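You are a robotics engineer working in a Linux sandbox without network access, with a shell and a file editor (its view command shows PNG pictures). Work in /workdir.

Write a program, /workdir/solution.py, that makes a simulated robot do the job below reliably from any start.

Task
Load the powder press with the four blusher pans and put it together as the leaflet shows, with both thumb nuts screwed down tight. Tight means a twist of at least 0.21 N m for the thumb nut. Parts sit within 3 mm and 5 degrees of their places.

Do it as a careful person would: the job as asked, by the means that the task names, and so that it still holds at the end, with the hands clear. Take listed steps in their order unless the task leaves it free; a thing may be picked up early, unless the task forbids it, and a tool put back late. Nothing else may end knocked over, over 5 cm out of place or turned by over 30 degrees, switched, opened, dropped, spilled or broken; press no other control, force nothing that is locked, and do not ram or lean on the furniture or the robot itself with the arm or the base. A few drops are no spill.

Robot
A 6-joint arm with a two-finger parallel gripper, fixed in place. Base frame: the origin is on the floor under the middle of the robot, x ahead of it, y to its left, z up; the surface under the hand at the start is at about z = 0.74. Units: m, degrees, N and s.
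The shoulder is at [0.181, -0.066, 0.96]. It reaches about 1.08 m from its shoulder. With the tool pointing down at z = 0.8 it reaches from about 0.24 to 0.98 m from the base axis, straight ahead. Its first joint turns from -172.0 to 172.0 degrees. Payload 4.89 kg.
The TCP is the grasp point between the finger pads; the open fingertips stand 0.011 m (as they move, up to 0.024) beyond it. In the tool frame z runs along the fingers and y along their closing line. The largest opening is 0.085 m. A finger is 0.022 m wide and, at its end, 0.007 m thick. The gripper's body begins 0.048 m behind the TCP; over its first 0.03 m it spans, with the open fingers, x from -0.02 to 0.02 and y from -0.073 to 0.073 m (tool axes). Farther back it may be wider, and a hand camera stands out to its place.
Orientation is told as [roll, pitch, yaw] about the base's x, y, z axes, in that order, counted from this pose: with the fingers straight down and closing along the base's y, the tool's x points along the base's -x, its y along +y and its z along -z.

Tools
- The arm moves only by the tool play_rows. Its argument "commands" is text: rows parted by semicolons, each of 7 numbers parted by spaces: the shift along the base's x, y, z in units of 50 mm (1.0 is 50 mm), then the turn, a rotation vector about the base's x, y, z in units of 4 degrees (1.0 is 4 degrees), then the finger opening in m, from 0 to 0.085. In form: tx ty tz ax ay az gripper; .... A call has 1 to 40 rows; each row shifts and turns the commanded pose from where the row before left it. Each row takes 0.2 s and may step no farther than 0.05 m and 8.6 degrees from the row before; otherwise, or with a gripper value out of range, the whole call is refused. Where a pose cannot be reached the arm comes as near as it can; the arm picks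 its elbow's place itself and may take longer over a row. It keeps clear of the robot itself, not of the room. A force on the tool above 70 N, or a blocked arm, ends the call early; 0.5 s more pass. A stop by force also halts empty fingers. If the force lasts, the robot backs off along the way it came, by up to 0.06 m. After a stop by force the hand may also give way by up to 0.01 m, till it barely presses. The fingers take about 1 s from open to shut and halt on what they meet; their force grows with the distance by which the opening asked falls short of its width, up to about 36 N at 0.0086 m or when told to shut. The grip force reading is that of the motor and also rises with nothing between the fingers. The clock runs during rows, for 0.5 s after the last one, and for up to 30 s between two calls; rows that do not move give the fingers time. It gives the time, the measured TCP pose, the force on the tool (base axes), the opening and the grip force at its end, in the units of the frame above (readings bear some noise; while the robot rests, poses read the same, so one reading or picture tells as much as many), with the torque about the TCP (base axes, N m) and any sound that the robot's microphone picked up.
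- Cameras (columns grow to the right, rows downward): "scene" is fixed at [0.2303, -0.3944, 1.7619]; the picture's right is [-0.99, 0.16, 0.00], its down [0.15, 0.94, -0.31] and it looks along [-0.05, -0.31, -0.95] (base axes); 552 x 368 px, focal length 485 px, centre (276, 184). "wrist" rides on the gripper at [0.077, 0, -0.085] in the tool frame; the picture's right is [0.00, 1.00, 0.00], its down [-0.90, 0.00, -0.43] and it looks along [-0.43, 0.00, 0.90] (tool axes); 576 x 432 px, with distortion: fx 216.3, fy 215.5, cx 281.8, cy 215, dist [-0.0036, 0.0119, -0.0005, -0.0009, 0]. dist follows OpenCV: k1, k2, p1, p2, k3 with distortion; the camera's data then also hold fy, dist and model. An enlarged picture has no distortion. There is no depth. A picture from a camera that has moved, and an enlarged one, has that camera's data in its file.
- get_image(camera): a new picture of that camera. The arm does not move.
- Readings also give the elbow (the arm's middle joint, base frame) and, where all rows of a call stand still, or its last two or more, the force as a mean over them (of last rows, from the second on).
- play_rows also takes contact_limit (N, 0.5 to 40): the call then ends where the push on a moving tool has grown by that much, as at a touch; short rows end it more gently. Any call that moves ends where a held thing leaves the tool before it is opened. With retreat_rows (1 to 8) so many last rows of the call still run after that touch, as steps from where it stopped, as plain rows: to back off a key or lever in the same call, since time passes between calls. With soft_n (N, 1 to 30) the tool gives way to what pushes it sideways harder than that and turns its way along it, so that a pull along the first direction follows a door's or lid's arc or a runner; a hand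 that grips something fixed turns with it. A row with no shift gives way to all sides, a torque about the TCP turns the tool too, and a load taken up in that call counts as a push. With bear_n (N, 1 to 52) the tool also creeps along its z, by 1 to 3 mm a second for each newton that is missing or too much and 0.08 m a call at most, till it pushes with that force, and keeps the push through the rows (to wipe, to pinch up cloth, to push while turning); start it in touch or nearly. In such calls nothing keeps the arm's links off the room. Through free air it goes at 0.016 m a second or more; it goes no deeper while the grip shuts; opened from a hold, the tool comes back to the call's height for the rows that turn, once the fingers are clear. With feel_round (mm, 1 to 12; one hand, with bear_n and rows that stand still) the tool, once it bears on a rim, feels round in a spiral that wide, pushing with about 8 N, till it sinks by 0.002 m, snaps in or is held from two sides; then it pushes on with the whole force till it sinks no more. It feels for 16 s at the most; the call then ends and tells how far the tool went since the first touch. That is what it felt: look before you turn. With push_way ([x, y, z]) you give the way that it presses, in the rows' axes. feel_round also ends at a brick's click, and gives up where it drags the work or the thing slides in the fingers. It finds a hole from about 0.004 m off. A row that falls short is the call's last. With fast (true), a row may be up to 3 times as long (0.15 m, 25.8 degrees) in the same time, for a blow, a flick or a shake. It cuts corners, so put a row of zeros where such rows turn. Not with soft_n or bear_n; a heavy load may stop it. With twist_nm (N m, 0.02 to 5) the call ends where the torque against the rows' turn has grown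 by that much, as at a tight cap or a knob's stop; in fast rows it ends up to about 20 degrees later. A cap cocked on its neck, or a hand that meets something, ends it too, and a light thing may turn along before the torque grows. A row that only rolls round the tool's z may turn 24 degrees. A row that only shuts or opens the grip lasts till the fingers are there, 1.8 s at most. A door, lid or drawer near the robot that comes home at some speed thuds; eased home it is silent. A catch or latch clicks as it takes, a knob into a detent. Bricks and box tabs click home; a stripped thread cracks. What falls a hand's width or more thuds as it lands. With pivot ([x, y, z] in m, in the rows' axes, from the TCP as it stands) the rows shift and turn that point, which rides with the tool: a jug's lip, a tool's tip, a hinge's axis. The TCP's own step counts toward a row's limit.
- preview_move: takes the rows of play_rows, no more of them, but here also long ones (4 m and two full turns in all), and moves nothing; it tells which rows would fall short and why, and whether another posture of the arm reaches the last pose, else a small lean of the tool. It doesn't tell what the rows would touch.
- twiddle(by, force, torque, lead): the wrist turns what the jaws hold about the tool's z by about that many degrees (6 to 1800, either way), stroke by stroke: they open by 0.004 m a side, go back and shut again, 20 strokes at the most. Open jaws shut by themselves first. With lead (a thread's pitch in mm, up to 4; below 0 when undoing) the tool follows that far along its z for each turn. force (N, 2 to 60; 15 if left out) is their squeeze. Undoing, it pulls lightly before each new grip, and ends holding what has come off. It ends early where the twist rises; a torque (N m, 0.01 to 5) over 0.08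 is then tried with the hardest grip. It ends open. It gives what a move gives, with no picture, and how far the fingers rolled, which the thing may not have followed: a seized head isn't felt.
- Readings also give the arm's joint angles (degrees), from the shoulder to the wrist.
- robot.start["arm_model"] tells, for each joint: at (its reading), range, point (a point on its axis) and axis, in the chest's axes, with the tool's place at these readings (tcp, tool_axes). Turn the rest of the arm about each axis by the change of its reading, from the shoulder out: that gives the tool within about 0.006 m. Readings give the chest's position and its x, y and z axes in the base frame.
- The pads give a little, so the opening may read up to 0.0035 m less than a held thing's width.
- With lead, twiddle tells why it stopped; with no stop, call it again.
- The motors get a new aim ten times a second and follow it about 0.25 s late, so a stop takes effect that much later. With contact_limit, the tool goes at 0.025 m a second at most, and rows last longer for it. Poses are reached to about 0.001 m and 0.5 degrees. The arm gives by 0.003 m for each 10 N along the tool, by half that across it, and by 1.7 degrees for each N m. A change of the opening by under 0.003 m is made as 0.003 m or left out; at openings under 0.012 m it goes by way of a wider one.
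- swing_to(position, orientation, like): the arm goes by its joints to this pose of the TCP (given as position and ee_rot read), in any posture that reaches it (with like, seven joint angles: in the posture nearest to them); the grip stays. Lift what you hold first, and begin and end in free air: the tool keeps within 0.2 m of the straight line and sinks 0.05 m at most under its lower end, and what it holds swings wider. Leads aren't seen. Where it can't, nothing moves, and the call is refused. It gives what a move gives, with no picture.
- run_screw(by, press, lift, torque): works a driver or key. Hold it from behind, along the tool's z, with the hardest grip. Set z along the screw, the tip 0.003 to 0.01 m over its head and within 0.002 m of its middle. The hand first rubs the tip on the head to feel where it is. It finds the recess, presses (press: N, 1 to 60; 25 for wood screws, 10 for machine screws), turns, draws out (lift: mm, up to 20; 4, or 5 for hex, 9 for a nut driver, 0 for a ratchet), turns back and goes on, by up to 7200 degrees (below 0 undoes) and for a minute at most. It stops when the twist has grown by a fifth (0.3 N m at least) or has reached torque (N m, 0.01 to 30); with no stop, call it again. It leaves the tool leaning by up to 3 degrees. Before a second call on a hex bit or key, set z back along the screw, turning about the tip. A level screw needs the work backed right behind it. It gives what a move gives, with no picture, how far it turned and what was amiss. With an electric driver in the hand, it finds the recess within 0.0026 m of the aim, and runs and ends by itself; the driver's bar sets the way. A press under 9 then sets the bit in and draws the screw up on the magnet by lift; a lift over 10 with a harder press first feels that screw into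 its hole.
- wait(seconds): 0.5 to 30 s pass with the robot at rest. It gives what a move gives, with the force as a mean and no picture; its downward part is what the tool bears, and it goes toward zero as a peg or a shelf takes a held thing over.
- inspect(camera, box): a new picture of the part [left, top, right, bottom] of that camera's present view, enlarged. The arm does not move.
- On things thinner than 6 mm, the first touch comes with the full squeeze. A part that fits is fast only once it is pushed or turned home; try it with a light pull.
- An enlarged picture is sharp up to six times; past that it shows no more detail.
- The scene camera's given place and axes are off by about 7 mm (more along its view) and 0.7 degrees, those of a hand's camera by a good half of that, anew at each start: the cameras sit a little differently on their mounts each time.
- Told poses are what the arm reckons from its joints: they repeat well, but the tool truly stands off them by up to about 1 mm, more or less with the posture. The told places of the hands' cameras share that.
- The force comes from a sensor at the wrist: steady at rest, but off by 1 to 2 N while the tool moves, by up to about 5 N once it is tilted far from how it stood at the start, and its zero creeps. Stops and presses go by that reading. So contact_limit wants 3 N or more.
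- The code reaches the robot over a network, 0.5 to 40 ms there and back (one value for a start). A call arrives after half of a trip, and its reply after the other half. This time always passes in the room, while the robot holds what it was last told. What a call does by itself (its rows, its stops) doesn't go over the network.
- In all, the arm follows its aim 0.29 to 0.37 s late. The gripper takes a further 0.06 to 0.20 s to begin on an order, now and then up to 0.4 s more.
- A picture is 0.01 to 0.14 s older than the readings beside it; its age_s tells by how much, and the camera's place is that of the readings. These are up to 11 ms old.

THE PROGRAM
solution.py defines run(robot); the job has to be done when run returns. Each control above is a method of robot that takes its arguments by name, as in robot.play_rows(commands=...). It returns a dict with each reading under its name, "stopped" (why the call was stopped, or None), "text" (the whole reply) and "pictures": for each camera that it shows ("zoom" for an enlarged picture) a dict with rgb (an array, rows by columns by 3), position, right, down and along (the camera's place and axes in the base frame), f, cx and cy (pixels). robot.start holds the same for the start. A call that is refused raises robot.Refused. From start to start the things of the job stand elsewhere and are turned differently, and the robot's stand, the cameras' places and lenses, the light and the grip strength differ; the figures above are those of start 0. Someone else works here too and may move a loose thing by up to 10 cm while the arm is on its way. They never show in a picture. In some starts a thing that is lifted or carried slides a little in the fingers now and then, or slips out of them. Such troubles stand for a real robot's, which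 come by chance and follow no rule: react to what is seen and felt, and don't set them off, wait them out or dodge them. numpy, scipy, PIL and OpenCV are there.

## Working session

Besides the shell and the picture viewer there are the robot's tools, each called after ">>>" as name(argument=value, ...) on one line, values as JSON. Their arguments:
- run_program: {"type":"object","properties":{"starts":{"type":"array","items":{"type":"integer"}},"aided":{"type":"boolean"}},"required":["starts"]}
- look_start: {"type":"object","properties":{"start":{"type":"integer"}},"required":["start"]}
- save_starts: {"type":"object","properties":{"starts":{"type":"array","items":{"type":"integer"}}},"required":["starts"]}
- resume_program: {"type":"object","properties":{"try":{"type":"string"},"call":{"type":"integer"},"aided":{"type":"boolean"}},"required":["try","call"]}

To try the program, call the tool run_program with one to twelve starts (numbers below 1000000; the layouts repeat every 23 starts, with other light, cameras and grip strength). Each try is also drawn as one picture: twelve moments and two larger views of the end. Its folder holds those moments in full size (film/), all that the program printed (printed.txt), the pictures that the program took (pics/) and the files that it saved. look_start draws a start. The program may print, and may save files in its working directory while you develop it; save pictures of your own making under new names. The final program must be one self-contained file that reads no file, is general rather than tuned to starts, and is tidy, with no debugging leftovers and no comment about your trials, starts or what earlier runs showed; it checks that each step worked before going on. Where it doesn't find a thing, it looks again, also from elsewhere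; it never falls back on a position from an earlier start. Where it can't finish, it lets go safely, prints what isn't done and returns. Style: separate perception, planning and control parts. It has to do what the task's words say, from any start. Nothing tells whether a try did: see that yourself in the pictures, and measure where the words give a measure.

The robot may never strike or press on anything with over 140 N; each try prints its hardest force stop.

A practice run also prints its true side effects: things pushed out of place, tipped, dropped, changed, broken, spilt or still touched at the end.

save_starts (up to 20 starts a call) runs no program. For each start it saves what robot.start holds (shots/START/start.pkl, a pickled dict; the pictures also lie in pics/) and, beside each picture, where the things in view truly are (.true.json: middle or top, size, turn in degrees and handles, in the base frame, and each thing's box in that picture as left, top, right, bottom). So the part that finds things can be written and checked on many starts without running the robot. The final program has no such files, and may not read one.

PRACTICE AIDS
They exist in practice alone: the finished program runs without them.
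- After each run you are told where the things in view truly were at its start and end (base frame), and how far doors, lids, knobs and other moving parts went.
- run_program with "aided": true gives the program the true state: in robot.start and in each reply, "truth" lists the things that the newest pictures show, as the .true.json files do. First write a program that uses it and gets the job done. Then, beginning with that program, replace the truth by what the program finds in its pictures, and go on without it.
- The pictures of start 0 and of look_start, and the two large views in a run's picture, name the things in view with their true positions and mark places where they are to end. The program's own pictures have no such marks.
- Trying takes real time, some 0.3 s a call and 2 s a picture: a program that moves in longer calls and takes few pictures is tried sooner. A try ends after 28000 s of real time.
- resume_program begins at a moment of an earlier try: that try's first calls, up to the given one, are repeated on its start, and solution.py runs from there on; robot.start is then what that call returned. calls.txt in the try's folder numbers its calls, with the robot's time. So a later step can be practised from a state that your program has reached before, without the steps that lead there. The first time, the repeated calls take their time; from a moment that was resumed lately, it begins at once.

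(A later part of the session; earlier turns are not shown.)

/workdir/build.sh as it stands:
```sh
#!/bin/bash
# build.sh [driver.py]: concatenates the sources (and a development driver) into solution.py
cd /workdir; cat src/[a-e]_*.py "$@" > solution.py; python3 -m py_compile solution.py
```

```bash
cd /workdir; cat src/c_plan.py src/d_arm.py
```

```text
# ======================================================================== planning

def clearance(points, solids, enough=25.0):
    """The least distance between points and solids, counted up to `enough`."""
    least = enough
    for solid in solids:
        near = points[points[:, 2] < solid.pose.p[2] + abs(solid.pose.R[2]) @ solid.half + least]
        near = near[(abs(near - solid.pose.p) < abs(solid.pose.R) @ solid.half + least).all(1)]
        if len(near):
            least = min(least, solid.distance(near).min())
    return least


def hand_points(opening, load=()):
    """Points on the hand and on what it holds, in the tool frame."""
    return np.vstack([solid.surface(np.clip(solid.half.min() * 0.6, 4, 25)) for solid in hand_solids(opening)]
                     + [solid.surface(7) for solid in load])


def stance(p, yaw, tilt=0.0, roll=0.0):
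    """A tool pose; a tilt above zero leans the tool about its closing line so that the camera rises."""
    return Pose(p, Rotation.from_euler('ZYX', (yaw, tilt, roll), degrees=True).as_matrix() @ TOOL_DOWN)


def stance_angles(tool):
    return Rotation.from_matrix(tool.R @ TOOL_DOWN).as_euler('ZYX', degrees=True)


class Posture:
    """How the arm stands for a tool pose, from the arm's link lengths; `ease` is how far it is from its limits."""
    SHOULDER = np.array([60.0, 0.0, 960.0])
    UPPER_ARM, FOREARM, SIDE_STEP, WRIST_LINK, TOOL_LENGTH = 425.0, 392.2, 133.3, 99.7, 242.0
    # For each swing of the first joint, the least lean at which the upper arm stays clear of the robot's mast.
    MAST = np.array([(-150, 90), (-149, 52), (-128, 52), (-122, 48), (-116, 43), (-110, 33), (-107, 17),
                     (-105.5, -19), (30, -19), (118, 2), (119, 90)]).T

    def __init__(self, tool):
        wrist = tool.p - self.TOOL_LENGTH * tool.z - self.SHOULDER
        swing = np.arctan2(wrist[1], wrist[0]) - np.arcsin(min(self.SIDE_STEP / np.hypot(*wrist[:2]), 1))
        self.ahead, side, _ = rotation(UP * np.degrees(swing)).T
        link = unit(np.cross(tool.z, side))
        span = wrist - self.SIDE_STEP * side - self.WRIST_LINK * link
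        length = np.linalg.norm(span)
        bend = np.arccos(min((self.UPPER_ARM ** 2 + length ** 2 - self.FOREARM ** 2)
                             / (2 * self.UPPER_ARM * length), 1))
        self.swing, self.twist = np.degrees(swing), np.degrees(np.arctan2(link @ tool.y, -link @ tool.x))
        self.slack = self.UPPER_ARM + self.FOREARM - 6 - length
        self.headroom = np.degrees(np.arccos(span[2] / length) - bend) - np.interp(self.swing, *self.MAST)
        self.ease = min(self.slack / 2, self.headroom, 171 - abs(self.twist), 60 * (0.8 - link[2]))
        self.strained = abs(self.twist) > 162 or link[2] > 0.62
        self.axle = self.SHOULDER + span + np.outer(np.linspace(-10, 140, 6), side)


def within_reach(*tools):
    return all(Posture(tool).ease > 0 for tool in tools)


def forearm_is_clear(tools, obstacles):
    """Whether the joint at the end of the forearm, which sinks as the tool points outward, has room."""
    return clearance(np.vstack([Posture(tool).axle for tool in tools]), obstacles, 70.0) > 58


def between(start, goal, step, turn):
    """Poses from start (left out) to goal, turning the way that the last joint's range allows."""
    first, last = Posture(start), Posture(goal)
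    angles = stance_angles(start)
    change = stance_angles(goal) - angles
    allowed = wrap(last.swing - first.swing) - (last.twist - first.twist)
    change[0] = allowed + wrap(change[0] - allowed)
    count = int(max(np.linalg.norm(goal.p - start.p) / step, np.linalg.norm(change) / turn)) + 1
    return [stance(start.p + (goal.p - start.p) * k / count, *(angles + change * k / count))
            for k in range(1, count + 1)]


def along(path, step, turn):
    return [pose for start, goal in zip(path, path[1:]) for pose in between(start, goal, step, turn)]


def climb(pose, height, caution):
    """Stops from a pose up to a height that give way to the mast and to the end of reach.

    `caution` is the ease that the arm is to keep on the way up and at the top.
    """
    axis = Pose(Posture.SHOULDER)
    stops, last = [pose], None
    for _ in range(60):
        higher = pose.at_height(np.clip(height, pose.p[2], pose.p[2] + 12))
        posture, arrived = Posture(higher), pose.p[2] > height - 0.1
        if posture.headroom < caution[int(arrived)] and abs(posture.swing) > 60:
            move, pose = 'swing', axis.turned(-2 * UP * np.sign(posture.swing)) @ axis.inverse() @ pose
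        elif posture.slack < 2 * caution[int(arrived)]:
            move, pose = 'draw in', pose.shifted(8 * unit((axis.p - pose.p) * (1, 1, 0)))
        elif not arrived:
            move, pose = 'rise', higher
        else:
            break
        stops, last = stops[:len(stops) - (move == last)] + [pose], move
    return stops


TRAVEL_HEIGHT = 44.0    # over the table; clears any small part, also one that somebody has moved
CAUTIONS = ((0, 0), (0, 14), (7, 14), (18, 18))


def routes(scene, start, goal, body):
    """Clear ways from start to goal as lists of stops: low and straight ones first, then detours."""
    obstacles = scene.obstacles()
    least_ease = min(0, Posture(start).ease) - 0.5

    def room(poses):
        return clearance(np.vstack([pose.apply(body) for pose in poses]), obstacles, 12.0)

    def passable(path, wanted):
        poses = path[:1] + along(path, 14, 7)
        return (all(Posture(pose).ease > least_ease for pose in poses) and room(poses) > wanted
                and forearm_is_clear(poses, obstacles))

    tight = min(room([start]), room([goal])) - 1.5
    if apart(start.p, goal.p) < 30 and passable([start, goal], tight):
        yield [goal]
    lifts = [scene.table + TRAVEL_HEIGHT - (body @ end.R[2]).min() for end in (start, goal)]
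    hubs = [scene.spot(*place) for place in ((0, 30), (100, -20), (-100, -20))]
    hubs += [end.p - 200 * Posture(end).ahead for end in (start, goal)]
    for hub, caution in itertools.product([None, *hubs], CAUTIONS):
        for rise in range(0, 201, 40):
            up, down = (climb(end, lift + rise, caution) for end, lift in zip((start, goal), lifts))
            turn = [Pose(hub, end.R).at_height(max(lifts) + rise + 20) for end in (up[-1], down[-1]) if hub is not None]
            if passable([up[-1], *turn, down[-1]], 9) and passable(up, tight) and passable(down, tight):
                yield up[1:] + turn + down[::-1]
                break


def viewpoints(target, R, distance, slant=0.0):
    """Tool poses with the axes R from which the hand camera sees the target, first at the sideways slant asked."""
    for ahead, aside in ((0, slant), (13, slant), (25, slant), (-10, slant), (10, 25), (10, -25), (22, 35), (22, -35)):
        ray = R @ unit(np.array([-np.tan(np.radians(ahead)), np.tan(np.radians(aside)), 1.0]))
        yield Pose(target - distance * ray - R @ CAMERA_MOUNT.p, R)


@dataclass
class Grip:
    """A way to take a part."""
    tool: Pose
    width: float
    cost: float
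    rest: np.ndarray = None     # how the part is to be set down first, if it can't go straight in
    opening: float = 0.0        # of the fingers as they come round the part
    approach: float = 85.0      # of the fingers on the way there

    @property
    def hover(self):
        return self.tool.shifted(-50 * self.tool.z)


TILTS = (0, 4, 8, 12, 18, 24, 30, 40, 45, 50, 60, -4, -8, -12, -18, -24, -30, -35)
TIP_GAP = 1.8
FALLS_FLAT = 52.0   # the steepest lean from which a plate that is let go falls on its face


def level_frame(p, axis):
    """A frame whose x lies along the axis and whose y is level."""
    across = unit(np.cross(UP, axis))
    return Pose(p, np.array([axis, across, np.cross(axis, across)]).T)


def pinch(part, floor, frame, tilt, forward, height, width):
    """The tool pose with the fingertips at this place in the frame, or just clear of the floor if that is higher."""
    gap = (TIP_GAP if part.kind.height > 6 else 0.2) + FINGER_HALF * abs(np.sin(np.radians(tilt)))
    tip = stance((forward, 0, max(height, floor + gap - part.pose.p[2])), 0, tilt)
    return frame @ tip.shifted(-tip.z * finger_reach(width))


def plate_grips(part, floor):
    """Every way to take a plate or the base: square to its faces or, if it leans sideways, with level fingers."""
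    kind, square = part.kind, part.pose if part.pose.z[2] > 0 else part.pose @ FLIP
    level = level_frame(square.p, square.x)
    roll = heading((square.y @ level.R)[1:])
    sin, cos = abs(np.sin(np.radians(roll))), np.cos(np.radians(roll))
    rest = rotation((np.clip(roll, -FALLS_FLAT, FALLS_FLAT) - roll, 0, 0)) @ level.R.T @ part.pose.R
    ways = [(square, kind.height / 2 - kind.depth, kind.width)] if abs(roll) < 35 else []
    if abs(roll) > 4 and kind in RACKS:
        height = kind.width / 2 - kind.depth if abs(roll) > 75 else -abs(kind.width * sin - kind.height * cos) / 2 - 4
        ways.append((level, height, kind.width * cos + kind.height * sin))
    shifts = (0, -20, 20, -40, 40) + (-70, 70) * (kind in RACKS)
    for (frame, height, width), yaw, tilt, shift in itertools.product(ways, (0, 180), TILTS, shifts):
        if abs(tilt) <= 30:
            tool = pinch(part, floor, frame @ flat((0, 0, 0), yaw), tilt, shift, height, width)
            grip = Grip(tool, width, abs(tilt) / 4 + abs(shift) / 15)
            yield grip if frame is square and abs(shift) < 50 else replace(grip, cost=grip.cost + 10, rest=rest)


def round_grips(part, floor):
    """Every way to take a round part: to put it straight in, to stand it up, or to bring it to a better place."""
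    kind, pose = part.kind, part.pose
    if part.lying:
        frame, height, yaws = level_frame(pose.p, pose.z), -5, range(0, 360, 90)
    else:
        frame, yaws = pose if pose.z[2] > 0 else pose @ FLIP, range(0, 360, 15)
        height = kind.height / 2 - kind.depth if part.upright else -5

    def take(yaw, tilt, forward, cost, rest=None, width=kind.width):
        return Grip(pinch(part, floor, frame @ flat((0, 0, 0), yaw), tilt, forward, height, width), width, cost, rest)

    for yaw, tilt in itertools.product(yaws, TILTS):
        lean, side = abs(tilt), np.sign(tilt)
        forward = -4 * np.sin(np.radians(tilt))
        as_it_is = rotation(UP * -yaw) @ frame.R.T @ pose.R
        if part.upright:
            if lean <= (0 if kind is NUT else 12):
                yield take(yaw, tilt, 0, lean / 4)
            yield take(yaw, tilt, forward, 8 + lean / 4, as_it_is)
        else:
            lengthwise = part.lying and yaw % 180 != 0
            ends_up = side * np.cos(np.radians(yaw)) > 0 or kind.either_way or not part.lying
            if (tilt < -20 or tilt > 45) and ends_up and not lengthwise:
                length = (kind.height if part.lying else kind.width) / 2
                inset = max(TIP_GAP + FINGER_HALF * np.cos(np.radians(tilt)) - length, -1.0)
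                yield take(yaw, tilt, side * inset, abs(tilt - (64 if tilt > 0 else -30)) / 4,
                           rotation((0, -90 * side, 0)) @ as_it_is)
            if part.lying:
                yield take(yaw, tilt, forward, 20 + lean / 4, as_it_is, kind.height if lengthwise else kind.width)


def grips(scene, part, handy, without=()):
    """The ways to take a part that leave the hand room, best first; `handy` is the yaw preferred."""
    obstacles = scene.obstacles(without=[part, *without])
    options = []
    for grip in (round_grips if part.kind.round else plate_grips)(part, scene.ground(part.kind, part.pose.p)):
        if within_reach(grip.tool, grip.hover, grip.tool.shifted(UP * 25)):
            grip.cost += abs(wrap(stance_angles(grip.tool)[0] - handy)) / 120
            posture = Posture(grip.tool)
            grip.cost += max(0, 14 - posture.slack) / 10 + 10 * posture.strained
            options.append(grip)
    options.sort(key=lambda grip: grip.cost)
    for play, wanted in ((14, 4.0), (8, 1.5)):
        for grip in options:
            opening = min(grip.width + play, 85)
            body = grip.tool.apply(hand_points(opening))
            if clearance(body + UP * wanted, obstacles) > wanted and forearm_is_clear([grip.tool], obstacles):
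                roomy = clearance(grip.hover.apply(hand_points(85)), obstacles) > 6
                yield replace(grip, opening=opening, approach=85 if roomy else opening)


def shoves(scene, part):
    """Ways for shut fingers to slide a hemmed-in plate lengthwise to where it can be taken, the shortest first.

    Each gives the tool's first and last pose and the plate's new one. The plate may rub along what it leans on.
    """
    obstacles, body, pose = scene.obstacles(without=[part]), hand_points(0), part.pose
    shape, floor = part.solids()[0].surface(6) + 2 * UP, scene.ground(part.kind, pose.p)
    rubbing, top = min(clearance(shape, obstacles), 0) - 2, abs(pose.R[2, 1:]) @ part.kind.solids[0].half[1:]
    for distance, sign in itertools.product(range(30, 311, 20), (-1, 1)):
        way, end = sign * unit(pose.x * (1, 1, 0)), -sign * pose.x * part.kind.length / 2
        moved, steps = Part(part.kind, pose.shifted(way * distance)), np.outer(np.arange(0, distance + 11, 10), way)
        if (abs(scene.ground(part.kind, moved.pose.p) - floor) > 1
                or clearance(np.vstack([shape + step for step in steps[:-1]]), obstacles) < rubbing
                or not any(grips(scene, moved, 0, without=[part]))):
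            continue
        for tilt, height, turn, aside in itertools.product((0, -20, 20), (-4, top - 4), (90, -90), (0, 5, -5)):
            behind = flat(pose.p + end * (1, 1, 0) - 18 * way, heading(way) + turn)
            first = pinch(part, floor, behind, tilt, aside, end[2] + height, 0)
            last = first.shifted(steps[-1])
            if (within_reach(first, last, first.shifted(UP * 50)) and forearm_is_clear([first, last], obstacles)
                    and all(clearance(first.apply(body) + step + 1.5 * UP, obstacles) > 1.5 for step in steps)):
                yield first, last, moved.pose


def levelled(part, limit=4.0):
    """The part's pose without its tilt, if that is under the limit, as fits leave it on something that rests flat."""
    axis = part.pose.z
    level = unit(axis * (1, 1, 0)) if part.lying else UP * np.sign(axis[2])
    tilt = angle_between(axis, level)
    return part.pose.turned(unit(np.cross(axis, level)) * tilt) if tilt < limit else part.pose


def axis_change(a, b):
    """The angle between two parts' axes, whichever way these point."""
    return min(angle_between(a.z, b.z), angle_between(a.z, -b.z))


def follow_part(tool, before, part):
    """A tool pose planned for a part at `before`, carried along to where the part is now."""
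    old, new = (before.z, part.pose.z) if part.kind.round else (before.x, part.pose.x)
    turn = wrap(2 * (heading(new) - heading(old))) / 2 if part.lying or not part.kind.round else 0.0
    return flat(part.pose.p, turn) @ tool.shifted(-before.p)


def releases(scene, held, places, opening):
    """Tool poses that put the held part at one of the places and leave the hand room there."""
    body, obstacles = hand_points(opening), scene.obstacles()
    for place in places:
        tool = place @ held.pose.inverse()
        points = tool.apply(body)
        low = points[:, 2] < points[:, 2].min() + 10
        if (within_reach(tool, tool.shifted(UP * 40)) and not Posture(tool).strained
                and clearance(points[~low], obstacles) > 3 and clearance(points[low] + UP * 9, obstacles) > 1):
            yield tool


def seatings(press, held, centre):
    """The poses in which the held part may go to its seat, those with the camera over the press first."""
    seat = press.pose @ Pose(centre)
    flip = FLIP if held.pose.z[2] > 0 else Pose()
    askew = heading(flip.R @ held.pose.R[1]) - 90
    askew = askew if held.kind.round else 180 * round(askew / 180)
    inward = 0 if centre[0] >= 0 else 180
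    turns = (0, 180, 30, -30, 150, -150) if held.kind.round else (0, 180)
    return [seat @ flat((0, 0, 0), inward + turn - askew) @ flip for turn in turns]


def serves(scene, grip, part, centre):
    """Whether a part that is taken with this grip can go straight to its seat."""
    held = Part(part.kind, grip.tool.inverse() @ part.pose)
    return any(releases(scene, held, seatings(scene.press, held, centre), grip.width + 8))


def free_places(scene, kind, rest, near, yaws):
    """Level places with room for a part that is turned as `rest` says, the nearest first."""
    shape = np.vstack([solid.surface(6) for solid in kind.solids]) @ rest.T
    things = scene.holders() + scene.solids()
    spots = grid(np.arange(-150, 251, 20), np.arange(-30, 241, 15))
    for x, y in spots[np.argsort(np.linalg.norm(spots - near, axis=1))]:
        spot = scene.spot(x, y)
        centre = (*spot[:2], scene.ground(kind, spot) - shape[:, 2].min())
        for yaw in yaws:
            place = flat(centre, heading(scene.board.x) + yaw)
            points = place.apply(shape)
            margins = scene.margin(points)
            if (margins.min() > 4 or margins.max() < -14) and clearance(points, things) > 18:
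                yield place @ Pose(R=rest)


# ======================================================================== control

class Trouble(Exception):
    """A step went wrong."""


class OutOfReach(Trouble):
    """The arm could not follow a move."""


class NotFound(Trouble):
    """A part is nowhere to be seen."""


class Arm:
    """Moves the arm and takes pictures. `aim` tracks the pose that the rows have commanded so far."""

    def __init__(self, robot):
        self.robot, self.mount = robot, CAMERA_MOUNT
        self.held = None    # the part in the fingers, with its pose in the tool frame
        self.read(robot.start)
        self.aim, self.opening = self.pose, min(self.width, 85.0)

    def read(self, reply):
        turned = Rotation.from_euler('xyz', reply['ee_rot'], degrees=True).as_matrix()
        self.pose = Pose(1000 * np.array(reply['position']), turned @ TOOL_DOWN)
        self.width, self.joints = 1000 * reply['width'], reply['joint angles']
        self.stopped = reply.get('stopped')
        return reply

    def rows(self, poses):
        return [' '.join('%.5f' % v for v in (*(b.p - a.p) / 50, *rotation_vector(b.R @ a.R.T) / 4,
                                              self.opening / 1000))
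                for a, b in zip([self.aim, *poses], poses)]

    def reaches(self, path):
        """Whether the arm can follow the path without meeting its limits or itself."""
        fine = along([self.aim, *path], 45, 10)
        rows = self.rows(fine if len(fine) <= 40 else along([self.aim, *path], 120, 25))
        try:
            return 'every row is in reach' in self.robot.preview_move(commands=';'.join(rows))['text']
        except self.robot.Refused:
            return False

    def play(self, poses, **guards):
        """Run through the poses; returns whether the arm got to the last."""
        for first in range(0, len(poses), 40):
            part = poses[first:first + 40]
            reply = self.read(self.robot.play_rows(commands=';'.join(self.rows(part)), **guards))
            if self.stopped or 'out of reach' in reply['text']:
                self.aim = self.pose
                if 'left the tool' in reply['text']:
                    self.lose_grip()
                return False
            self.aim = part[-1]
        return True

    def lose_grip(self):
        self.held = None
        raise Trouble('the part slipped out of the fingers')

    def move(self, goal, step=45.0, rest=0):
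        """A straight move through free air."""
        if not self.play(between(self.aim, goal, step, 8.0) + [goal] * rest):
            raise Trouble('the arm was stopped: %s' % self.stopped) if self.stopped else OutOfReach('out of reach')
        error = self.pose.p - goal.p
        self.aim = goal.shifted(0.3 * error).turned(0.3 * rotation_vector(self.pose.R @ goal.R.T))

    @property
    def flipped(self):
        """Whether the shoulder or the wrist stands the other way round than the plans reckon with."""
        return abs(wrap(self.joints[0] - Posture(self.pose).swing)) > 10 or self.joints[5] < 0

    def swing(self, goal):
        """Go by the joints to a pose in free air, into the posture that the plans reckon with."""
        posture = Posture(goal)
        self.read(self.robot.swing_to(position=(goal.p / 1000).tolist(), orientation=stance_angles(goal)[::-1].tolist(),
                                      like=[float(posture.swing), 20, 0, 80, 100, 90, float(posture.twist)]))
        self.aim = self.pose

    def creep(self, goal, force, step=4.0):
        """A slow move that ends at a touch; returns whether it touched."""
        return not self.play(between(self.aim, goal, step, 1.0), contact_limit=force)

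    def fingers(self, opening):
        self.opening = float(np.clip(opening, 0, 85))
        self.play([self.aim] * 2)

    def let_go(self, opening, back):
        """Open the fingers and draw them out along their length."""
        self.held = None
        self.fingers(opening)
        with contextlib.suppress(OutOfReach):
            self.move(self.aim.shifted(-back * self.aim.z), step=15, rest=1)

    def twist(self, degrees, torque):
        """Screw what lies between the fingers; returns whether the torque was reached."""
        reply = self.read(self.robot.twiddle(by=degrees, force=15, torque=torque,
                                             lead=THREAD_PITCH * np.sign(degrees)))
        self.aim, self.opening, self.held = self.pose, self.width, None
        return 'rose to the torque' in reply['text']

    def picture(self, window):
        """An enlarged picture of a window of the hand camera's view."""
        picture = self.robot.inspect(camera='wrist', box=[int(edge) for edge in window])['pictures']['zoom']
        tool = Pose(self.pose.p, camera_axes(picture) @ CAMERA_MOUNT.R.T)
        view = View(picture, tool @ self.mount, [solid.placed(tool) for solid in hand_solids(self.width)[:-2]])
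        view.tool = tool
        return view

    def load(self):
        """The solids of the held part, in the tool frame."""
        return self.held.solids() if self.held else []

    def picture_of(self, points, margin):
        """A picture that is just wide enough for the points and a margin round them."""
        q = (self.pose @ self.mount).local(points)
        depth = np.maximum(q[:, 2:], 30.0)
        uv, spare = WRIST_CENTRE + WRIST_FOCAL * q[:, :2] / depth, WRIST_FOCAL * margin / depth
        low, high = np.clip((uv - spare).min(0), 0, WRIST_SIZE), np.clip((uv + spare).max(0), 0, WRIST_SIZE)
        half = np.maximum((high - low) / 2, 60)
        middle = np.clip((low + high) / 2, half, WRIST_SIZE - half)
        return self.picture((*(middle - half), *(middle + half)))

    def overview(self, window=None):
        """A picture from the fixed camera."""
        if window is None:
            picture = self.robot.get_image(camera='scene')['pictures']['scene']
        else:
            picture = self.robot.inspect(camera='scene', box=[int(edge) for edge in window])['pictures']['zoom']
        return View(picture, Pose(1000 * np.array(picture['position']), camera_axes(picture)))


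class Pilot:
    """Takes the hand across the bench by ways that are clear of everything known."""

    def __init__(self, arm, scene):
        self.arm, self.scene = arm, scene

    def route(self, goal, then=(), opening=None):
        """A clear way to the goal that the arm can follow, and go on from to further poses; or None."""
        body = hand_points(opening or self.arm.opening, self.arm.load())
        if within_reach(goal) and clearance(goal.apply(body), self.scene.obstacles()) > 3:
            for path in itertools.islice(routes(self.scene, self.arm.aim, goal, body), 6):
                if self.arm.reaches([*path, *then]):
                    return path
        return None

    def travel(self, goal, then=()):
        """Go to the goal if there is a way; returns whether the hand got there."""
        for _ in range(2):
            path = self.route(goal, then)
            if not path:
                break
            try:
                for stop in path:
                    self.arm.move(stop, rest=int(stop is path[-1]))
                return True
            except OutOfReach:
                continue
        return False

    def go(self, goals):
        """Go to the first of the goals that can be reached; returns whether there was one."""
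        return any(self.travel(goal) for goal in itertools.islice(filter(within_reach, goals), 30))

    def unflip(self):
        """Swing a flipped arm round, high over the bench and away from the leaflet."""
        for height, y, turn in itertools.product((340, 280), (120, 40), (-90, 0, 180)):
            goal = stance(self.scene.spot(0, y, height), heading(self.scene.board.x) + turn)
            if self.arm.flipped and within_reach(goal):
                with contextlib.suppress(self.arm.robot.Refused):
                    self.arm.swing(goal)
        if self.arm.flipped:
            raise Trouble('the arm could not be swung into its working posture')

    def rise(self, height):
        """Straight up, or as far as the arm reaches."""
        for share in (1.0, 0.6, 0.3):
            goal = self.arm.aim.shifted(UP * height * share)
            if Posture(goal).slack > -4 and self.arm.reaches([goal]):
                self.arm.move(goal, step=15)
                return
```

```bash
cd /workdir; sed -n 1,330p src/e_job.py
```

```text
BOARD_TOP_GUESS = 749.0
SURVEYS = (((-130, 20), (130, 20)), ((-250, 130), (200, 130)), ((-330, -40), (330, -10), (0, 220)))
CALIBRATION_TURNS = ((-90, 0, 0, 250), (-90, -15, 0, 190), (-50, 0, 18, 180), (0, 0, 0, 170), (0, 0, -18, 180),
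                     (0, 22, 0, 200), (60, 0, 0, 180), (-130, 0, -18, 180), (-180, 0, 0, 170), (-180, 15, 15, 200))


class Lookout:
    """Takes the cameras to where they are needed and keeps the scene up to date."""

    def __init__(self, arm, scene, pilot):
        self.arm, self.scene, self.pilot = arm, scene, pilot
        self.doubts = []    # parts that a survey showed and a close look didn't

    # ------------------------------------------------------------ the whole bench

    def get_bearings(self):
        """Find the board and the long parts, calibrate the hand camera, then find the small parts."""
        scene = self.scene
        self.find_bench()
        self.pilot.unflip()
        wide, close = self.survey_pictures(SURVEYS[0])
        heights = [Part(BOARD, scene.board.shifted(UP * dz)) for dz in range(-24, 25, 8)]
        scene.board = locate(heights, wide, 40, freedom(5, 8, 0, 1), tries=4).pose
        scene.leaflet = find_leaflet(scene, wide)
        self.note_long_parts(wide, close)
        plate = self.calibrate_camera()
        for view in wide + close:
            view.camera = view.tool @ self.arm.mount
        foot = plate.pose.p[2] - plate.kind.height / 2
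        step = min((foot - level for level in scene.levels(plate.kind, plate.pose.p)), key=abs)
        board = Part(BOARD, scene.board.shifted(UP * step))
        scene.board = locate([board], wide + close, 10, freedom(5, 0, 0, 1)).pose
        scene.leaflet = find_leaflet(scene, wide)
        scene.press = None
        self.note_long_parts(wide, close)
        self.note_small_parts(wide, close)

    def find_bench(self):
        """Find the board from the fixed camera, moving the arm out of its way if need be."""
        start = self.arm.aim
        for swing in (0, 30, -30):
            aside = flat((0, 0, 0), swing) @ start
            if swing and self.arm.reaches([aside]):
                self.arm.move(aside)
            board = find_board(self.arm.overview(), BOARD_TOP_GUESS)
            if board.score > SURE:
                self.scene.board = board.pose
                self.scene.leaflet = block(560, 316, 5).placed(board.pose @ LEAFLET_PLACE)
                return
        raise NotFound('the board was not found')

    def survey_pictures(self, places):
        """Whole and enlarged pictures of the bench from high over the given places."""
        wide, close = [], []
        for x, y in places:
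            if self.pilot.go(stance(self.scene.spot(x * share, y, height), heading(self.scene.board.x) - 90)
                             for share in (1, 0.7, 0.4, 0) for height in (330, 260)):
                self.open_wide()
                wide.append(self.arm.picture((0, 0, *WRIST_SIZE)))
                close += [self.arm.picture((u, v, u + 208, v + 156)) for u in (0, 184, 368) for v in (0, 130)]
        if not wide:
            raise Trouble('no place to look from was in reach')
        return wide, close

    def open_wide(self):
        """Get empty fingers out of the camera's way."""
        if self.arm.opening < 84 and not self.arm.held:
            self.arm.fingers(85)

    def calibrate_camera(self):
        """Look at a plate from all round to learn how the hand camera sits; returns that plate."""
        for attempt, kind in enumerate((GUIDE, NEST, GUIDE, BAR)):
            if attempt:
                self.note_long_parts(*self.survey_pictures(SURVEYS[0]))
            for plate in self.scene.loose(kind):
                views = []
                for yaw, tilt, roll, distance in CALIBRATION_TURNS:
                    axes = stance((0, 0, 0), heading(self.scene.board.x) + yaw, tilt, roll).R
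                    if self.pilot.go(viewpoints(plate.pose.p, axes, distance)):
                        views.append(self.arm.picture_of(plate.outline(), 14))
                found = calibrate(views, plate)
                if found:
                    self.arm.mount, plate.pose = found
                    return plate
        raise NotFound('no plate was seen well enough to calibrate the hand camera')

    def note_long_parts(self, wide, close):
        scene = self.scene
        plates = list(filter(None, (find_long_part(scene, kind, wide, close) for kind in RACKS if scene.needed(kind))))
        press = find_long_part(scene, scene.press.kind if scene.press else BASE, wide, close)
        if not scene.press:
            scene.press = press
        elif press and all(apart(press.pose.p, plate.pose.p) > 25 for plate in plates):
            known, shift = scene.press.pose, apart(press.pose.p, scene.press.pose.p)
            if shift < 200 and (shift > 5 or abs(press.pose.y @ known.x) > 0.07):
                scene.press.pose = press.pose.turned(UP * 180 * (press.pose.x @ known.x < 0))
        scene.parts = [scene.press, *plates] if scene.press else plates

    def note_small_parts(self, wide, close):
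        self.keep_surest(find_small_parts(self.scene, list(filter(self.scene.needed, SMALL_KINDS)), wide, close))

    def keep_surest(self, found):
        """Add as many of the parts to the scene as are still needed."""
        for part in found:
            if any(part.kind is other.kind and apart(part.pose.p, other.pose.p) < 15 for other in self.doubts):
                part.score /= 2
        for kind in SMALL_KINDS:
            self.scene.parts += [part for part in distinct(found) if part.kind is kind][:self.scene.needed(kind)]

    def search(self, kind):
        """Look the bench over again, from one place after another, until all parts of this kind show clearly."""
        def complete():
            clear = sum(part.score > (CLEAR if kind.round else SURE) for part in scene.loose(kind))
            return clear >= max(scene.needed(kind), 1)

        scene, wide, close, aboard = self.scene, [], [], []
        for places in SURVEYS:
            more = self.survey_pictures(places)
            wide, close = wide + more[0], close + more[1]
            self.note_long_parts(wide, close)
            self.note_small_parts(wide, close)
            if kind.round and not complete():
                scene.parts = [part for part in scene.parts if part.kind is not kind]
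                if places is SURVEYS[0]:
                    hosts = [part for part in scene.parts if not part.kind.round]
                    aboard = [part for host in hosts for part in self.search_on(host, kind)]
                self.keep_surest(find_small_parts(scene, [kind], wide, close) + aboard)
            if complete():
                return
        if not scene.loose(kind):
            raise NotFound('no %s was found' % kind.name)

    def search_on(self, host, kind):
        """The small parts of a kind that lie on the press or on a plate, or close beside it."""
        scene, views = self.scene, []
        for side in (-1, 1):
            turns = [stance((0, 0, 0), heading(host.pose.x) + swing).R for swing in (90 * side, 0, 180)]
            if self.pilot.go(goal for R in turns for goal in viewpoints(host.pose.p, R, 220, 20 * side)):
                views += [self.arm.picture_of(host.pose.apply(grid((0, end), (-45, 45), (0, 50))), 12)
                          for end in (-125, 125)]
        rows = [y for y in (0, -26, 26, -50, 50) if abs(y) < host.kind.width / 2 + 20]
        found = find_near(scene, [kind], host.pose.apply(grid(np.arange(-112, 113, 28), rows, [0])), views)
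        if host is scene.press and kind in (PAN, PUNCH):
            found += filter(None, (find_at_seat(scene, *step, views) for step in scene.to_do if step[0] is kind))
        return found

    # ------------------------------------------------------------ single parts

    def look_at(self, part, axes):
        """A close picture of a part, with the tool turned about as `axes` say; none if out of reach."""
        yaw = stance_angles(Pose(R=axes))[0]
        turns = [axes] + [stance((0, 0, 0), yaw + swing, tilt).R for tilt in (0, 25, 50) for swing in (0, 90, -90, 180)]
        distance = 165 if part.kind.round else 200
        if not self.pilot.go(goal for R in turns for goal in viewpoints(part.pose.p, R, distance)):
            return []
        self.open_wide()
        return [self.arm.picture_of(part.outline(), 24)]

    def refind(self, part, views, reach):
        """Update a loose part from close pictures; returns whether they show it."""
        screens = self.scene.solids(without=[part])
        found = refine(part, views, RESTING, screens)
        if part.kind.round:
            fresh = identify(self.scene, [part.kind], part.pose.p, views, reach, screens)
        else:
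            turns = [Part(part.kind, part.pose.turned(UP * yaw)) for yaw in (0, -3, 3)]
            fresh = locate(turns, views, reach, freedom(3, 2, 1.5, 2), screens)
        if fresh and fresh.score > found.score - 0.05:
            found = fresh
        if not looks_right(found, views, screens):
            return False
        part.pose, part.score = levelled(found, 4 if part.kind.round else 1.2), found.score
        return True

    def confirm(self, part, axes):
        """Find a part from close by, from further sides too if it shows poorly; returns the pictures."""
        views, shown = [], False
        for swing in (0, 90, -90):
            views += self.look_at(part, rotation(UP * swing) @ axes)
            shown = bool(views) and self.refind(part, views, 20)
            if shown and part.score > 0.55:
                break
        if views and (not shown or part.kind.round and part.score < CLEAR):
            self.doubts.append(part)
            raise Trouble('the %s is not where it was seen' % part.kind.name)
        return views

    def check_hand(self):
        """See how the held part sits in the fingers."""
        arm = self.arm
        if arm.width < arm.opening + 1:
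            arm.lose_grip()
        arm.held = find_in_hand(arm.held, arm.picture_of(arm.pose.apply(arm.held.outline()), 12)) or arm.held

    # ------------------------------------------------------------ the press

    def press_picture(self, middle=0.0, half=108.0):
        """A picture of a stretch of the press, with the held part counted as a screen."""
        press = self.scene.press
        stretch = np.clip((middle - half, middle + half), -108, 108)
        top = max(press.kind.marks[len(BASE.marks):, 2], default=8) + 15 if half < 100 else STUD_TIP + 12
        view = self.arm.picture_of(press.pose.apply(grid(stretch, (-36, 36), (0, top))), 10)
        view.screens += [solid.placed(view.tool) for solid in self.arm.load()]
        return view

    def press_in(self, views, turning=True, screens=()):
        """The pose of the press in the pictures; a picture of a short stretch can't tell its turn."""
        press = self.scene.press
        guesses = [Part(press.kind, press.pose.turned(UP * yaw)) for yaw in ((0, -2, 2) if turning else (0,))]
        found = locate(guesses, views, 8, freedom(2, 0.7, 0, turning), [*self.scene.solids(without=[press]), *screens])
        if found.score < SURE:
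            raise Trouble('the press is not where it was seen')
        return found.pose

    def refind_press(self):
        """Look from high up whether the press has been moved."""
        place = self.scene.board.local(self.scene.press.pose.p)[:2]
        self.note_long_parts(*self.survey_pictures([*SURVEYS[0], place]))

    def along_press(self):
        """The nearer of the two tool yaws that lie along the press."""
        yaw = heading(self.scene.press.pose.x)
        return yaw + 180 * (abs(wrap(stance_angles(self.arm.aim)[0] - yaw)) > 90)

    def inspect_seat(self, kind, centre):
        """Update the place of the press; returns the part that sits in a seat or hangs over it, or None."""
        scene, views = self.scene, []
        turns = [stance((0, 0, 0), self.along_press() + swing).R for swing in (0, 180, 90, -90)]
        if self.pilot.go(goal for R in turns for goal in viewpoints(scene.seat(centre).p, R, 190, 30)):
            self.open_wide()
            views.append(self.press_picture(centre[0], kind.length + 5))
        if self.pilot.go(goal for R in turns for goal in viewpoints(scene.press.pose.p + 35 * R[:, 0], R, 235, -24)):
            views.append(self.press_picture())
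            if kind.round:
                views.append(self.press_picture(centre[0], kind.length + 5))
        scene.press.pose = self.press_in(views, screens=Part(kind, scene.seat(centre)).solids())
        found = find_at_seat(scene, kind, centre, views)
        if found and is_seated(found, scene.seat(centre)):
            whole = Part(scene.press.kind.plus(kind, centre), scene.press.pose)
            scene.press.pose = refine(whole, views, freedom(2, 0.7, 0, 1)).pose
        return found


class Handler:
    """Takes parts, carries them and puts them down."""

    def __init__(self, arm, scene, pilot, lookout):
        self.arm, self.scene, self.pilot, self.lookout = arm, scene, pilot, lookout
        self.spare_places = itertools.cycle(SPARE_PLACES)

    def choose_grip(self, part, centre):
        """The best grip that the arm can reach and that lets the part go to its seat, if it has one; or None."""
        scene = self.scene
        handy = heading(scene.press.pose.x) + 180 * (centre[0] < 0) if centre else heading(scene.board.x)
        usable = (grip for grip in grips(scene, part, handy)
                  if not centre or grip.rest is not None or serves(scene, grip, part, centre))
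        for grip in itertools.islice(usable, 40):
            if self.pilot.route(grip.hover, [grip.tool, grip.tool.shifted(UP * 25)], grip.approach):
                return grip
        return None

    def line_up(self, part, centre):
        """Look at a part closely and bring the hand over it; returns the grip, set to where the part is."""
        grip = self.choose_grip(part, centre)
        axes = (grip.tool if grip else stance((0, 0, 0), heading(self.scene.board.x))).R
        views = self.lookout.confirm(part, axes)
        for _ in range(4):
            grip, planned = self.choose_grip(part, centre), part.pose
            if not grip:
                if part.kind not in RACKS or not self.shove(part):
                    break
                views = self.lookout.confirm(part, axes)
                continue
            if grip.approach < self.arm.opening:
                self.arm.fingers(grip.approach)
            if self.pilot.travel(grip.hover):
                latest = self.arm.picture_of(part.outline(), 14)
                shown = self.lookout.refind(part, views + [latest], 8)
                if not shown or refine(part, [latest], RESTING).score < SURE / 2:
                    raise Trouble('the %s is no longer where it was seen' % part.kind.name)
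                if apart(part.pose.p, planned.p) < 4 and axis_change(part.pose, planned) < 5:
                    return replace(grip, tool=follow_part(grip.tool, planned, part))
        raise Trouble('the arm finds no way to take the %s' % part.kind.name)

    def shove(self, part):
        """Slide a plate that the fingers can't get round to a freer place; returns whether there was a way to."""
        arm = self.arm
        arm.fingers(0)
        for first, last, moved in itertools.islice(shoves(self.scene, part), 12):
            if self.pilot.travel(first.shifted(UP * 50), [first, last]):
                if not arm.creep(first, 5):
                    arm.creep(last, 10)
                    part.pose = moved.shifted((arm.pose.p - last.p) * (1, 1, 0))
                    arm.move(arm.aim.shifted(5 * unit(first.p - last.p)))
                self.pilot.rise(50)
                return True
        return False

    def take(self, part, centre=None):
        """Grip a part and lift it; returns the grip."""
        arm, grip = self.arm, self.line_up(part, centre)
        arm.fingers(grip.opening)
        self.reach_in(grip.tool, part.kind)
        self.close_on(part, grip.width)
        self.scene.parts.remove(part)
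        self.pilot.rise(25)
        self.lookout.check_hand()
        return grip

    def close_on(self, part, width):
        """Shut the fingers on the part between them and check that they meet it at its width."""
        arm, opening = self.arm, self.arm.opening
        arm.fingers(width - part.kind.squeeze)
        if abs(arm.width - width + 1) > 3:
            arm.let_go(opening, 50)
            raise Trouble('the fingers missed the %s' % part.kind.name)
        hold = arm.pose.inverse() @ part.pose
        arm.held = Part(part.kind, hold.shifted((0, -hold.p[1], 0)))

    def reach_in(self, tool, kind):
        """Bring the open fingers round a part, feeling for anything in the way; thin parts want the exact depth."""
        arm = self.arm
        arm.move(tool.shifted(-(kind.depth + 16) * tool.z), step=20)
        for tries_left in (4, 3, 2, 1, 0):
            touched = arm.creep(tool, 5)
            miss = arm.pose.p - tool.p
            if touched and np.linalg.norm(miss) > 2.5:
                arm.let_go(arm.opening, 50)
```

```bash
cd /workdir; sed -n 330,640p src/e_job.py
```

```text
                arm.let_go(arm.opening, 50)
                raise Trouble('something is in the way of the fingers at the %s' % kind.name)
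            if touched or kind.height > 6 or -0.7 < miss[2] < 0.3 or not tries_left:
                return
            arm.aim = arm.aim.shifted(0.3 * miss)
            arm.move(tool.shifted(-2.5 * tool.z))

    def carry(self, places, above):
        """Bring the held part `above` the first of the places that the arm can serve; returns that place."""
        served = ((place, tool) for place in places
                  for tool in releases(self.scene, self.arm.held, [place], self.arm.width + 8))
        for place, tool in itertools.islice(served, 40):
            if self.pilot.travel(tool.shifted(UP * above), [tool, tool.shifted(-30 * tool.z)]):
                self.lookout.check_hand()
                return place
        raise Trouble('the arm finds no way to put the %s down' % self.arm.held.kind.name)

    def set_down(self, rest, near=SPARE_PLACES[0], yaws=range(0, 360, 30)):
        """Put the held part on a free place of the bench; returns it as a part of the scene."""
        arm, kind, occupied = self.arm, self.arm.held.kind, []
        now = heading((arm.pose @ arm.held.pose).R @ rest.T[:, 0]) - heading(self.scene.board.x)
        yaws = sorted(yaws, key=lambda yaw: abs(wrap(yaw - now)))
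        while len(occupied) < 3:
            place = self.carry((place for place in free_places(self.scene, kind, rest, near, yaws)
                                if all(apart(place.p, other.p) > 60 for other in occupied)), 35)
            tool = place @ arm.held.pose.inverse()
            arm.move(tool.shifted(UP * 35))
            if not arm.creep(tool.shifted(UP * 6), 5):
                arm.creep(tool.shifted(-UP * 4), 5, step=2)
                part = Part(kind, (arm.pose @ arm.held.pose).at_height(place.p[2]), score=1.0)
                if not kind.round:
                    part.pose = flat(part.pose.p, heading(part.pose.x)).at_height(
                        self.scene.ground(kind, place.p) + kind.height / 2)
                arm.let_go(arm.width + 16, 50)
                self.scene.parts.append(part)
                return part
            self.pilot.rise(30)
            occupied.append(place)
        raise Trouble('no free place was found for the %s' % kind.name)

    def free_hand(self):
        """Put down whatever is held, the way it is turned now, and draw back."""
        self.pilot.rise(30)
        if self.arm.held:
            self.lookout.check_hand()
            part = Part(self.arm.held.kind, self.arm.pose @ self.arm.held.pose)
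            self.set_down(levelled(part, 90).R, next(self.spare_places))

    def let_down_here(self):
        """The last resort: lower what is held until it rests on something, and let go of it there."""
        arm = self.arm
        if arm.held:
            arm.creep(arm.aim.at_height(self.scene.table), 5)
            arm.let_go(arm.width + 12, 50)


# ======================================================================== the job

SNUG, TIGHT = 0.3, 0.42     # N m; both lie over the 0.21 that is asked for
NUT_ON_THREAD = 7.3         # how far over its seat a nut meets the thread
NUDGES = ((0, 0), (0, 0), (0, 0), (0.7, 0), (-0.7, 0), (0, 0.7), (0, -0.7), (0, 0))


class Job:
    """The leaflet's steps, each one checked and, after a trouble, taken up again."""

    def __init__(self, robot):
        self.arm, self.scene = Arm(robot), Scene()
        self.pilot = Pilot(self.arm, self.scene)
        self.lookout = Lookout(self.arm, self.scene, self.pilot)
        self.handler = Handler(self.arm, self.scene, self.pilot, self.lookout)

    def do(self):
        self.persist(lambda again: self.lookout.get_bearings())
        self.persist(self.steady_base)
        while self.scene.to_do:
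            self.persist(self.fit_next)
        self.persist(self.check_nuts)

    def persist(self, step):
        """Do a step; after a trouble free the hand and do it again, telling it so."""
        for attempt in range(8):
            try:
                if attempt:
                    self.handler.free_hand()
                return step(attempt > 0)
            except Trouble as trouble:
                if isinstance(trouble, NotFound) and attempt > 1 or attempt == 7:
                    raise

    def leave(self):
        """End with empty fingers, high over the bench."""
        for free_hand in (self.handler.free_hand, self.handler.let_down_here):
            with contextlib.suppress(Trouble):
                free_hand()
        if self.scene.board:
            yaws = stance_angles(self.arm.aim)[0], heading(self.scene.board.x)
            with contextlib.suppress(Trouble):
                self.pilot.go(stance(self.scene.spot(0, y, 250), yaw) for y in (60, 0, 120) for yaw in yaws)

    # ------------------------------------------------------------ the base

    def steady_base(self, again):
        """Move the base to a free level place if a stud stands beyond the board's edge."""
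        scene = self.scene
        if again or not scene.press:
            scene.press = None
            self.lookout.search(BASE)
        for _ in range(3):
            self.lookout.confirm(scene.press, stance((0, 0, 0), heading(scene.press.pose.x) + 90).R)
            margins = scene.margin(scene.press.pose.apply(grid(STUDS, (-15, 15), [0])))
            if angle_between(scene.press.pose.z, UP) < 2 and (margins.min() > 0 or margins.max() < -20):
                scene.press.pose = levelled(scene.press)
                self.lookout.inspect_seat(*STEPS[0])
                return
            self.handler.take(scene.press)
            scene.press = self.handler.set_down(EYE, WORK_PLACE, (0, 180, 15, -15, 165, 195))
        raise Trouble('the press base could not be set level')

    # ------------------------------------------------------------ one step of the leaflet

    def fit_next(self, again):
        kind, centre = self.scene.to_do[0]
        if again:
            self.lookout.refind_press()
            if any([self.finish(*step) for step in list(self.scene.to_do) if step[0] is kind]):
                self.scene.parts = [self.scene.press]
                if self.scene.to_do:
                    self.lookout.search(self.scene.to_do[0][0])
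                return
        if again or not self.scene.loose(kind):
            self.lookout.search(kind)
        self.fetch(kind, centre)
        if kind.round:
            self.insert(centre)
        else:
            self.bring_plate(centre)
            self.lower_plate(centre)
        if kind is NUT:
            self.screw_down(centre)
        self.arm.let_go(max(self.arm.opening, self.arm.width + 9), 45 if kind.round else 70)
        if not self.finish(kind, centre, tightened=True):
            raise Trouble('the %s is not in its seat' % kind.name)

    def fetch(self, kind, centre):
        """Get a part of this kind into the fingers, held so that it can go to its seat."""
        press = self.scene.press.pose
        part = min(self.scene.loose(kind), key=lambda part: (part.score < CLEAR, apart(part.pose.p, press.p)))
        for _ in range(5):
            grip = self.handler.take(part, centre)
            if grip.rest is None:
                return
            part = self.handler.set_down(grip.rest)
        raise Trouble('the %s could not be stood up' % kind.name)

    def insert(self, centre):
        """Lower the held round part until it is in its seat, or so far that it can only slide into it."""
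        arm, scene, kind = self.arm, self.scene, self.arm.held.kind
        entry = entry_height(kind, centre)
        for attempt, nudge in enumerate(NUDGES):
            place = self.handler.carry(seatings(scene.press, arm.held, centre), entry + 14)
            seen = self.lookout.press_in([self.lookout.press_picture(centre[0], kind.length + 10)], turning=False)
            tool = place.shifted(seen.p - scene.press.pose.p + (*nudge, 0)) @ arm.held.pose.inverse()
            floor = seen.p[2] + centre[2] + (1.75 if kind is PAN else -kind.height / 2)
            early = max(NUT_ON_THREAD * (kind is NUT), floor - tool.apply(hand_points(arm.width))[:, 2].min())
            arm.move(tool.shifted(UP * (entry + 5)))
            arm.creep(tool.shifted(UP * (early - 2.5)), 4 if kind in (PAN, NUT) else 7)
            miss = arm.pose.p - tool.p
            if miss[2] < early + 1.5 and (kind is not PAN or np.hypot(*miss[:2]) < 0.6 or attempt > 2):
                return
            arm.move(arm.aim.at_height(tool.p[2] + entry + 14), step=10, rest=1)
            self.lookout.check_hand()
        raise Trouble('the %s would not go in' % kind.name)

    def plate_seatings(self, centre):
        """The two ways for the held plate to lie in its seat, the nearer first."""
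        now = self.arm.pose @ self.arm.held.pose
        return sorted(seatings(self.scene.press, self.arm.held, centre), key=lambda place: -place.x @ now.x)

    def bring_plate(self, centre):
        """Hold the plate over the studs. As it hides the press there, check from beside it that this hasn't moved."""
        arm, press = self.arm, self.scene.press
        above = entry_height(arm.held.kind, centre) + 14
        beside = sorted((press.pose.y * side + UP * (above + 10) for side in (-65, 65)),
                        key=lambda shift: apart(press.pose.p + shift, arm.pose.p))
        if self.pilot.go(place.shifted(shift) @ arm.held.pose.inverse()
                         for place in self.plate_seatings(centre) for shift in beside):
            seen = self.lookout.press_in([self.lookout.press_picture()])
            if apart(seen.p, press.pose.p) > 2 or angle_between(seen.x, press.pose.x) > 1.2:
                press.pose = seen
        self.handler.carry(self.plate_seatings(centre), above)

    def lower_plate(self, centre):
        """Lower the held plate past the tips and the shoulders of the studs.

        An end that catches on such a ledge turns the plate in the fingers too easily to be felt,
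        so the camera checks it just below each, before it can wedge.
        """
        arm, kind, place = self.arm, self.arm.held.kind, self.plate_seatings(centre)[0]
        tips, shoulders = entry_height(kind, centre), STUD_STEP + kind.height / 2 - centre[2]

        def higher_end():
            return (arm.pose @ arm.held.pose).apply(grid(STUDS, [0], [0]))[:, 2].max() - place.p[2]

        for ledge in (tips, shoulders) if higher_end() > tips - 5 else (shoulders,):
            for nudge in NUDGES:
                for height in (ledge + 3, max(ledge - 5, 0)):
                    arm.creep(place.shifted((*nudge, height)) @ arm.held.pose.inverse(), 8)
                    self.lookout.check_hand()
                if higher_end() < height + 2.5:
                    break
            else:
                raise Trouble('the %s would not go over the studs' % kind.name)
        tool = place @ arm.held.pose.inverse()
        arm.creep(tool.shifted(UP * min(height, 6)), 8)
        arm.creep(tool.shifted(-UP * 1.5), 4, step=1.2)

    def finish(self, kind, centre, tightened=False):
        """Look at a seat and help home a part that hangs over it; returns whether the step is done."""
        for attempt in range(4):
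            part = self.lookout.inspect_seat(kind, centre)
            if not part or kind in (PAN, PUNCH) and not is_in_line(part, self.scene.seat(centre)):
                return False
            if is_seated(part, self.scene.seat(centre)) and (tightened or kind is not NUT):
                self.scene.tick_off(kind, centre)
                return True
            self.straddle(part, centre, 90 * (kind in (PAN, PUNCH, SLEEVE, WASHER) and attempt % 2))
            if kind is NUT:
                self.screw_down(centre)
                tightened = True
            elif kind.round:
                self.centre_and_lower(part, centre)
            else:
                self.handler.close_on(part, kind.width)
                self.lookout.check_hand()
                self.lower_plate(centre)
            self.arm.let_go(max(self.arm.opening, kind.width + 9), 50)
        return False

    def straddle(self, part, centre, swing=0):
        """Bring the open fingers down over a seat, round the part that sits or hangs there."""
        kind, opening = part.kind, part.kind.width + 12
        tips = max(part.pose.p[2] + kind.height / 2 - kind.depth, self.scene.ground(kind, part.pose.p) + 0.3)
        spot = self.scene.seat(centre).at_height(tips + finger_reach(kind.width)).p
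        self.arm.fingers(opening)
        for turn in (swing, swing + 180, 0, 180):
            tool = stance(spot, self.lookout.along_press() + turn)
            if (clearance(tool.apply(hand_points(opening)) + UP * 3, self.scene.obstacles()) > 1
                    and self.pilot.travel(tool.shifted(UP * 35), [tool])):
                self.arm.creep(tool, 6)
                return
        raise Trouble('the arm finds no way to the %s on the press' % kind.name)

    def centre_and_lower(self, part, centre):
        """Pinch the round part between the fingers over the middle of its seat and lower it."""
        self.arm.fingers(part.kind.width - 2)
        self.arm.creep(self.arm.aim.shifted(UP * (self.scene.seat(centre).p[2] - part.pose.p[2])), 6)

    # ------------------------------------------------------------ the nuts

    def screw_down(self, centre):
        """Run the nut between the fingers down its stud, following it with the hand, and tighten it."""
        arm, yaw = self.arm, stance_angles(self.arm.pose)[0]
        for _ in range(12):
            snug = arm.twist(480, SNUG)
            seat = self.scene.seat(centre)
            arm.move(stance((*seat.p[:2], arm.pose.p[2]), yaw), rest=1)
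            nut = find_at_seat(self.scene, NUT, centre, [self.lookout.press_picture(centre[0], 30)])
            if not nut:
                raise Trouble('the thumb nut is not on its stud')
            gap = max(nut.pose.p[2] - seat.p[2], 0)
            arm.move(stance(seat.p + UP * (gap + NUT.height / 2 - NUT.depth + finger_reach(NUT.width)), yaw))
            if snug and gap < 2:
                if self.tighten():
                    return
            elif snug:
                arm.twist(-360, TIGHT)
        raise Trouble('the thumb nut would not tighten')

    def tighten(self):
        """Give the nut a last twist; weak fingers slide round it before the higher torque is reached."""
        return self.arm.twist(120, TIGHT) or self.arm.twist(120, SNUG)

    def check_nuts(self, again):
        """Try both nuts once more, now that the other one bears on the bar too."""
        for kind, centre in STEPS[-2:]:
            self.lookout.inspect_seat(kind, centre)
            self.straddle(Part(kind, self.scene.seat(centre)), centre)
            if not self.tighten():
                self.screw_down(centre)
            self.arm.let_go(self.arm.opening, 50)


def run(robot):
    job = Job(robot)
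    try:
        job.do()
        print('The press is put together and both thumb nuts are tight.')
    except (Trouble, robot.Refused) as trouble:
        left = [kind.name for kind, _ in job.scene.to_do] or ['the last check of the thumb nuts']
        print('Stopped: %s. Not done: %s.' % (trouble, ', '.join(left)))
    with contextlib.suppress(robot.Refused):
        job.leave()
```

```bash
cd /workdir; ./build.sh; wc -l solution.py; grep -n "truth\|open(\|pickle\|print(" solution.py; python3 -m pyflakes solution.py 2>/dev/null; awk 'length>120' solution.py | wc -l; cp -r src src_v7
```

```text
1958 solution.py
1953:        print('The press is put together and both thumb nuts are tight.')
1956:        print('Stopped: %s. Not done: %s.' % (trouble, ', '.join(left)))
0
```

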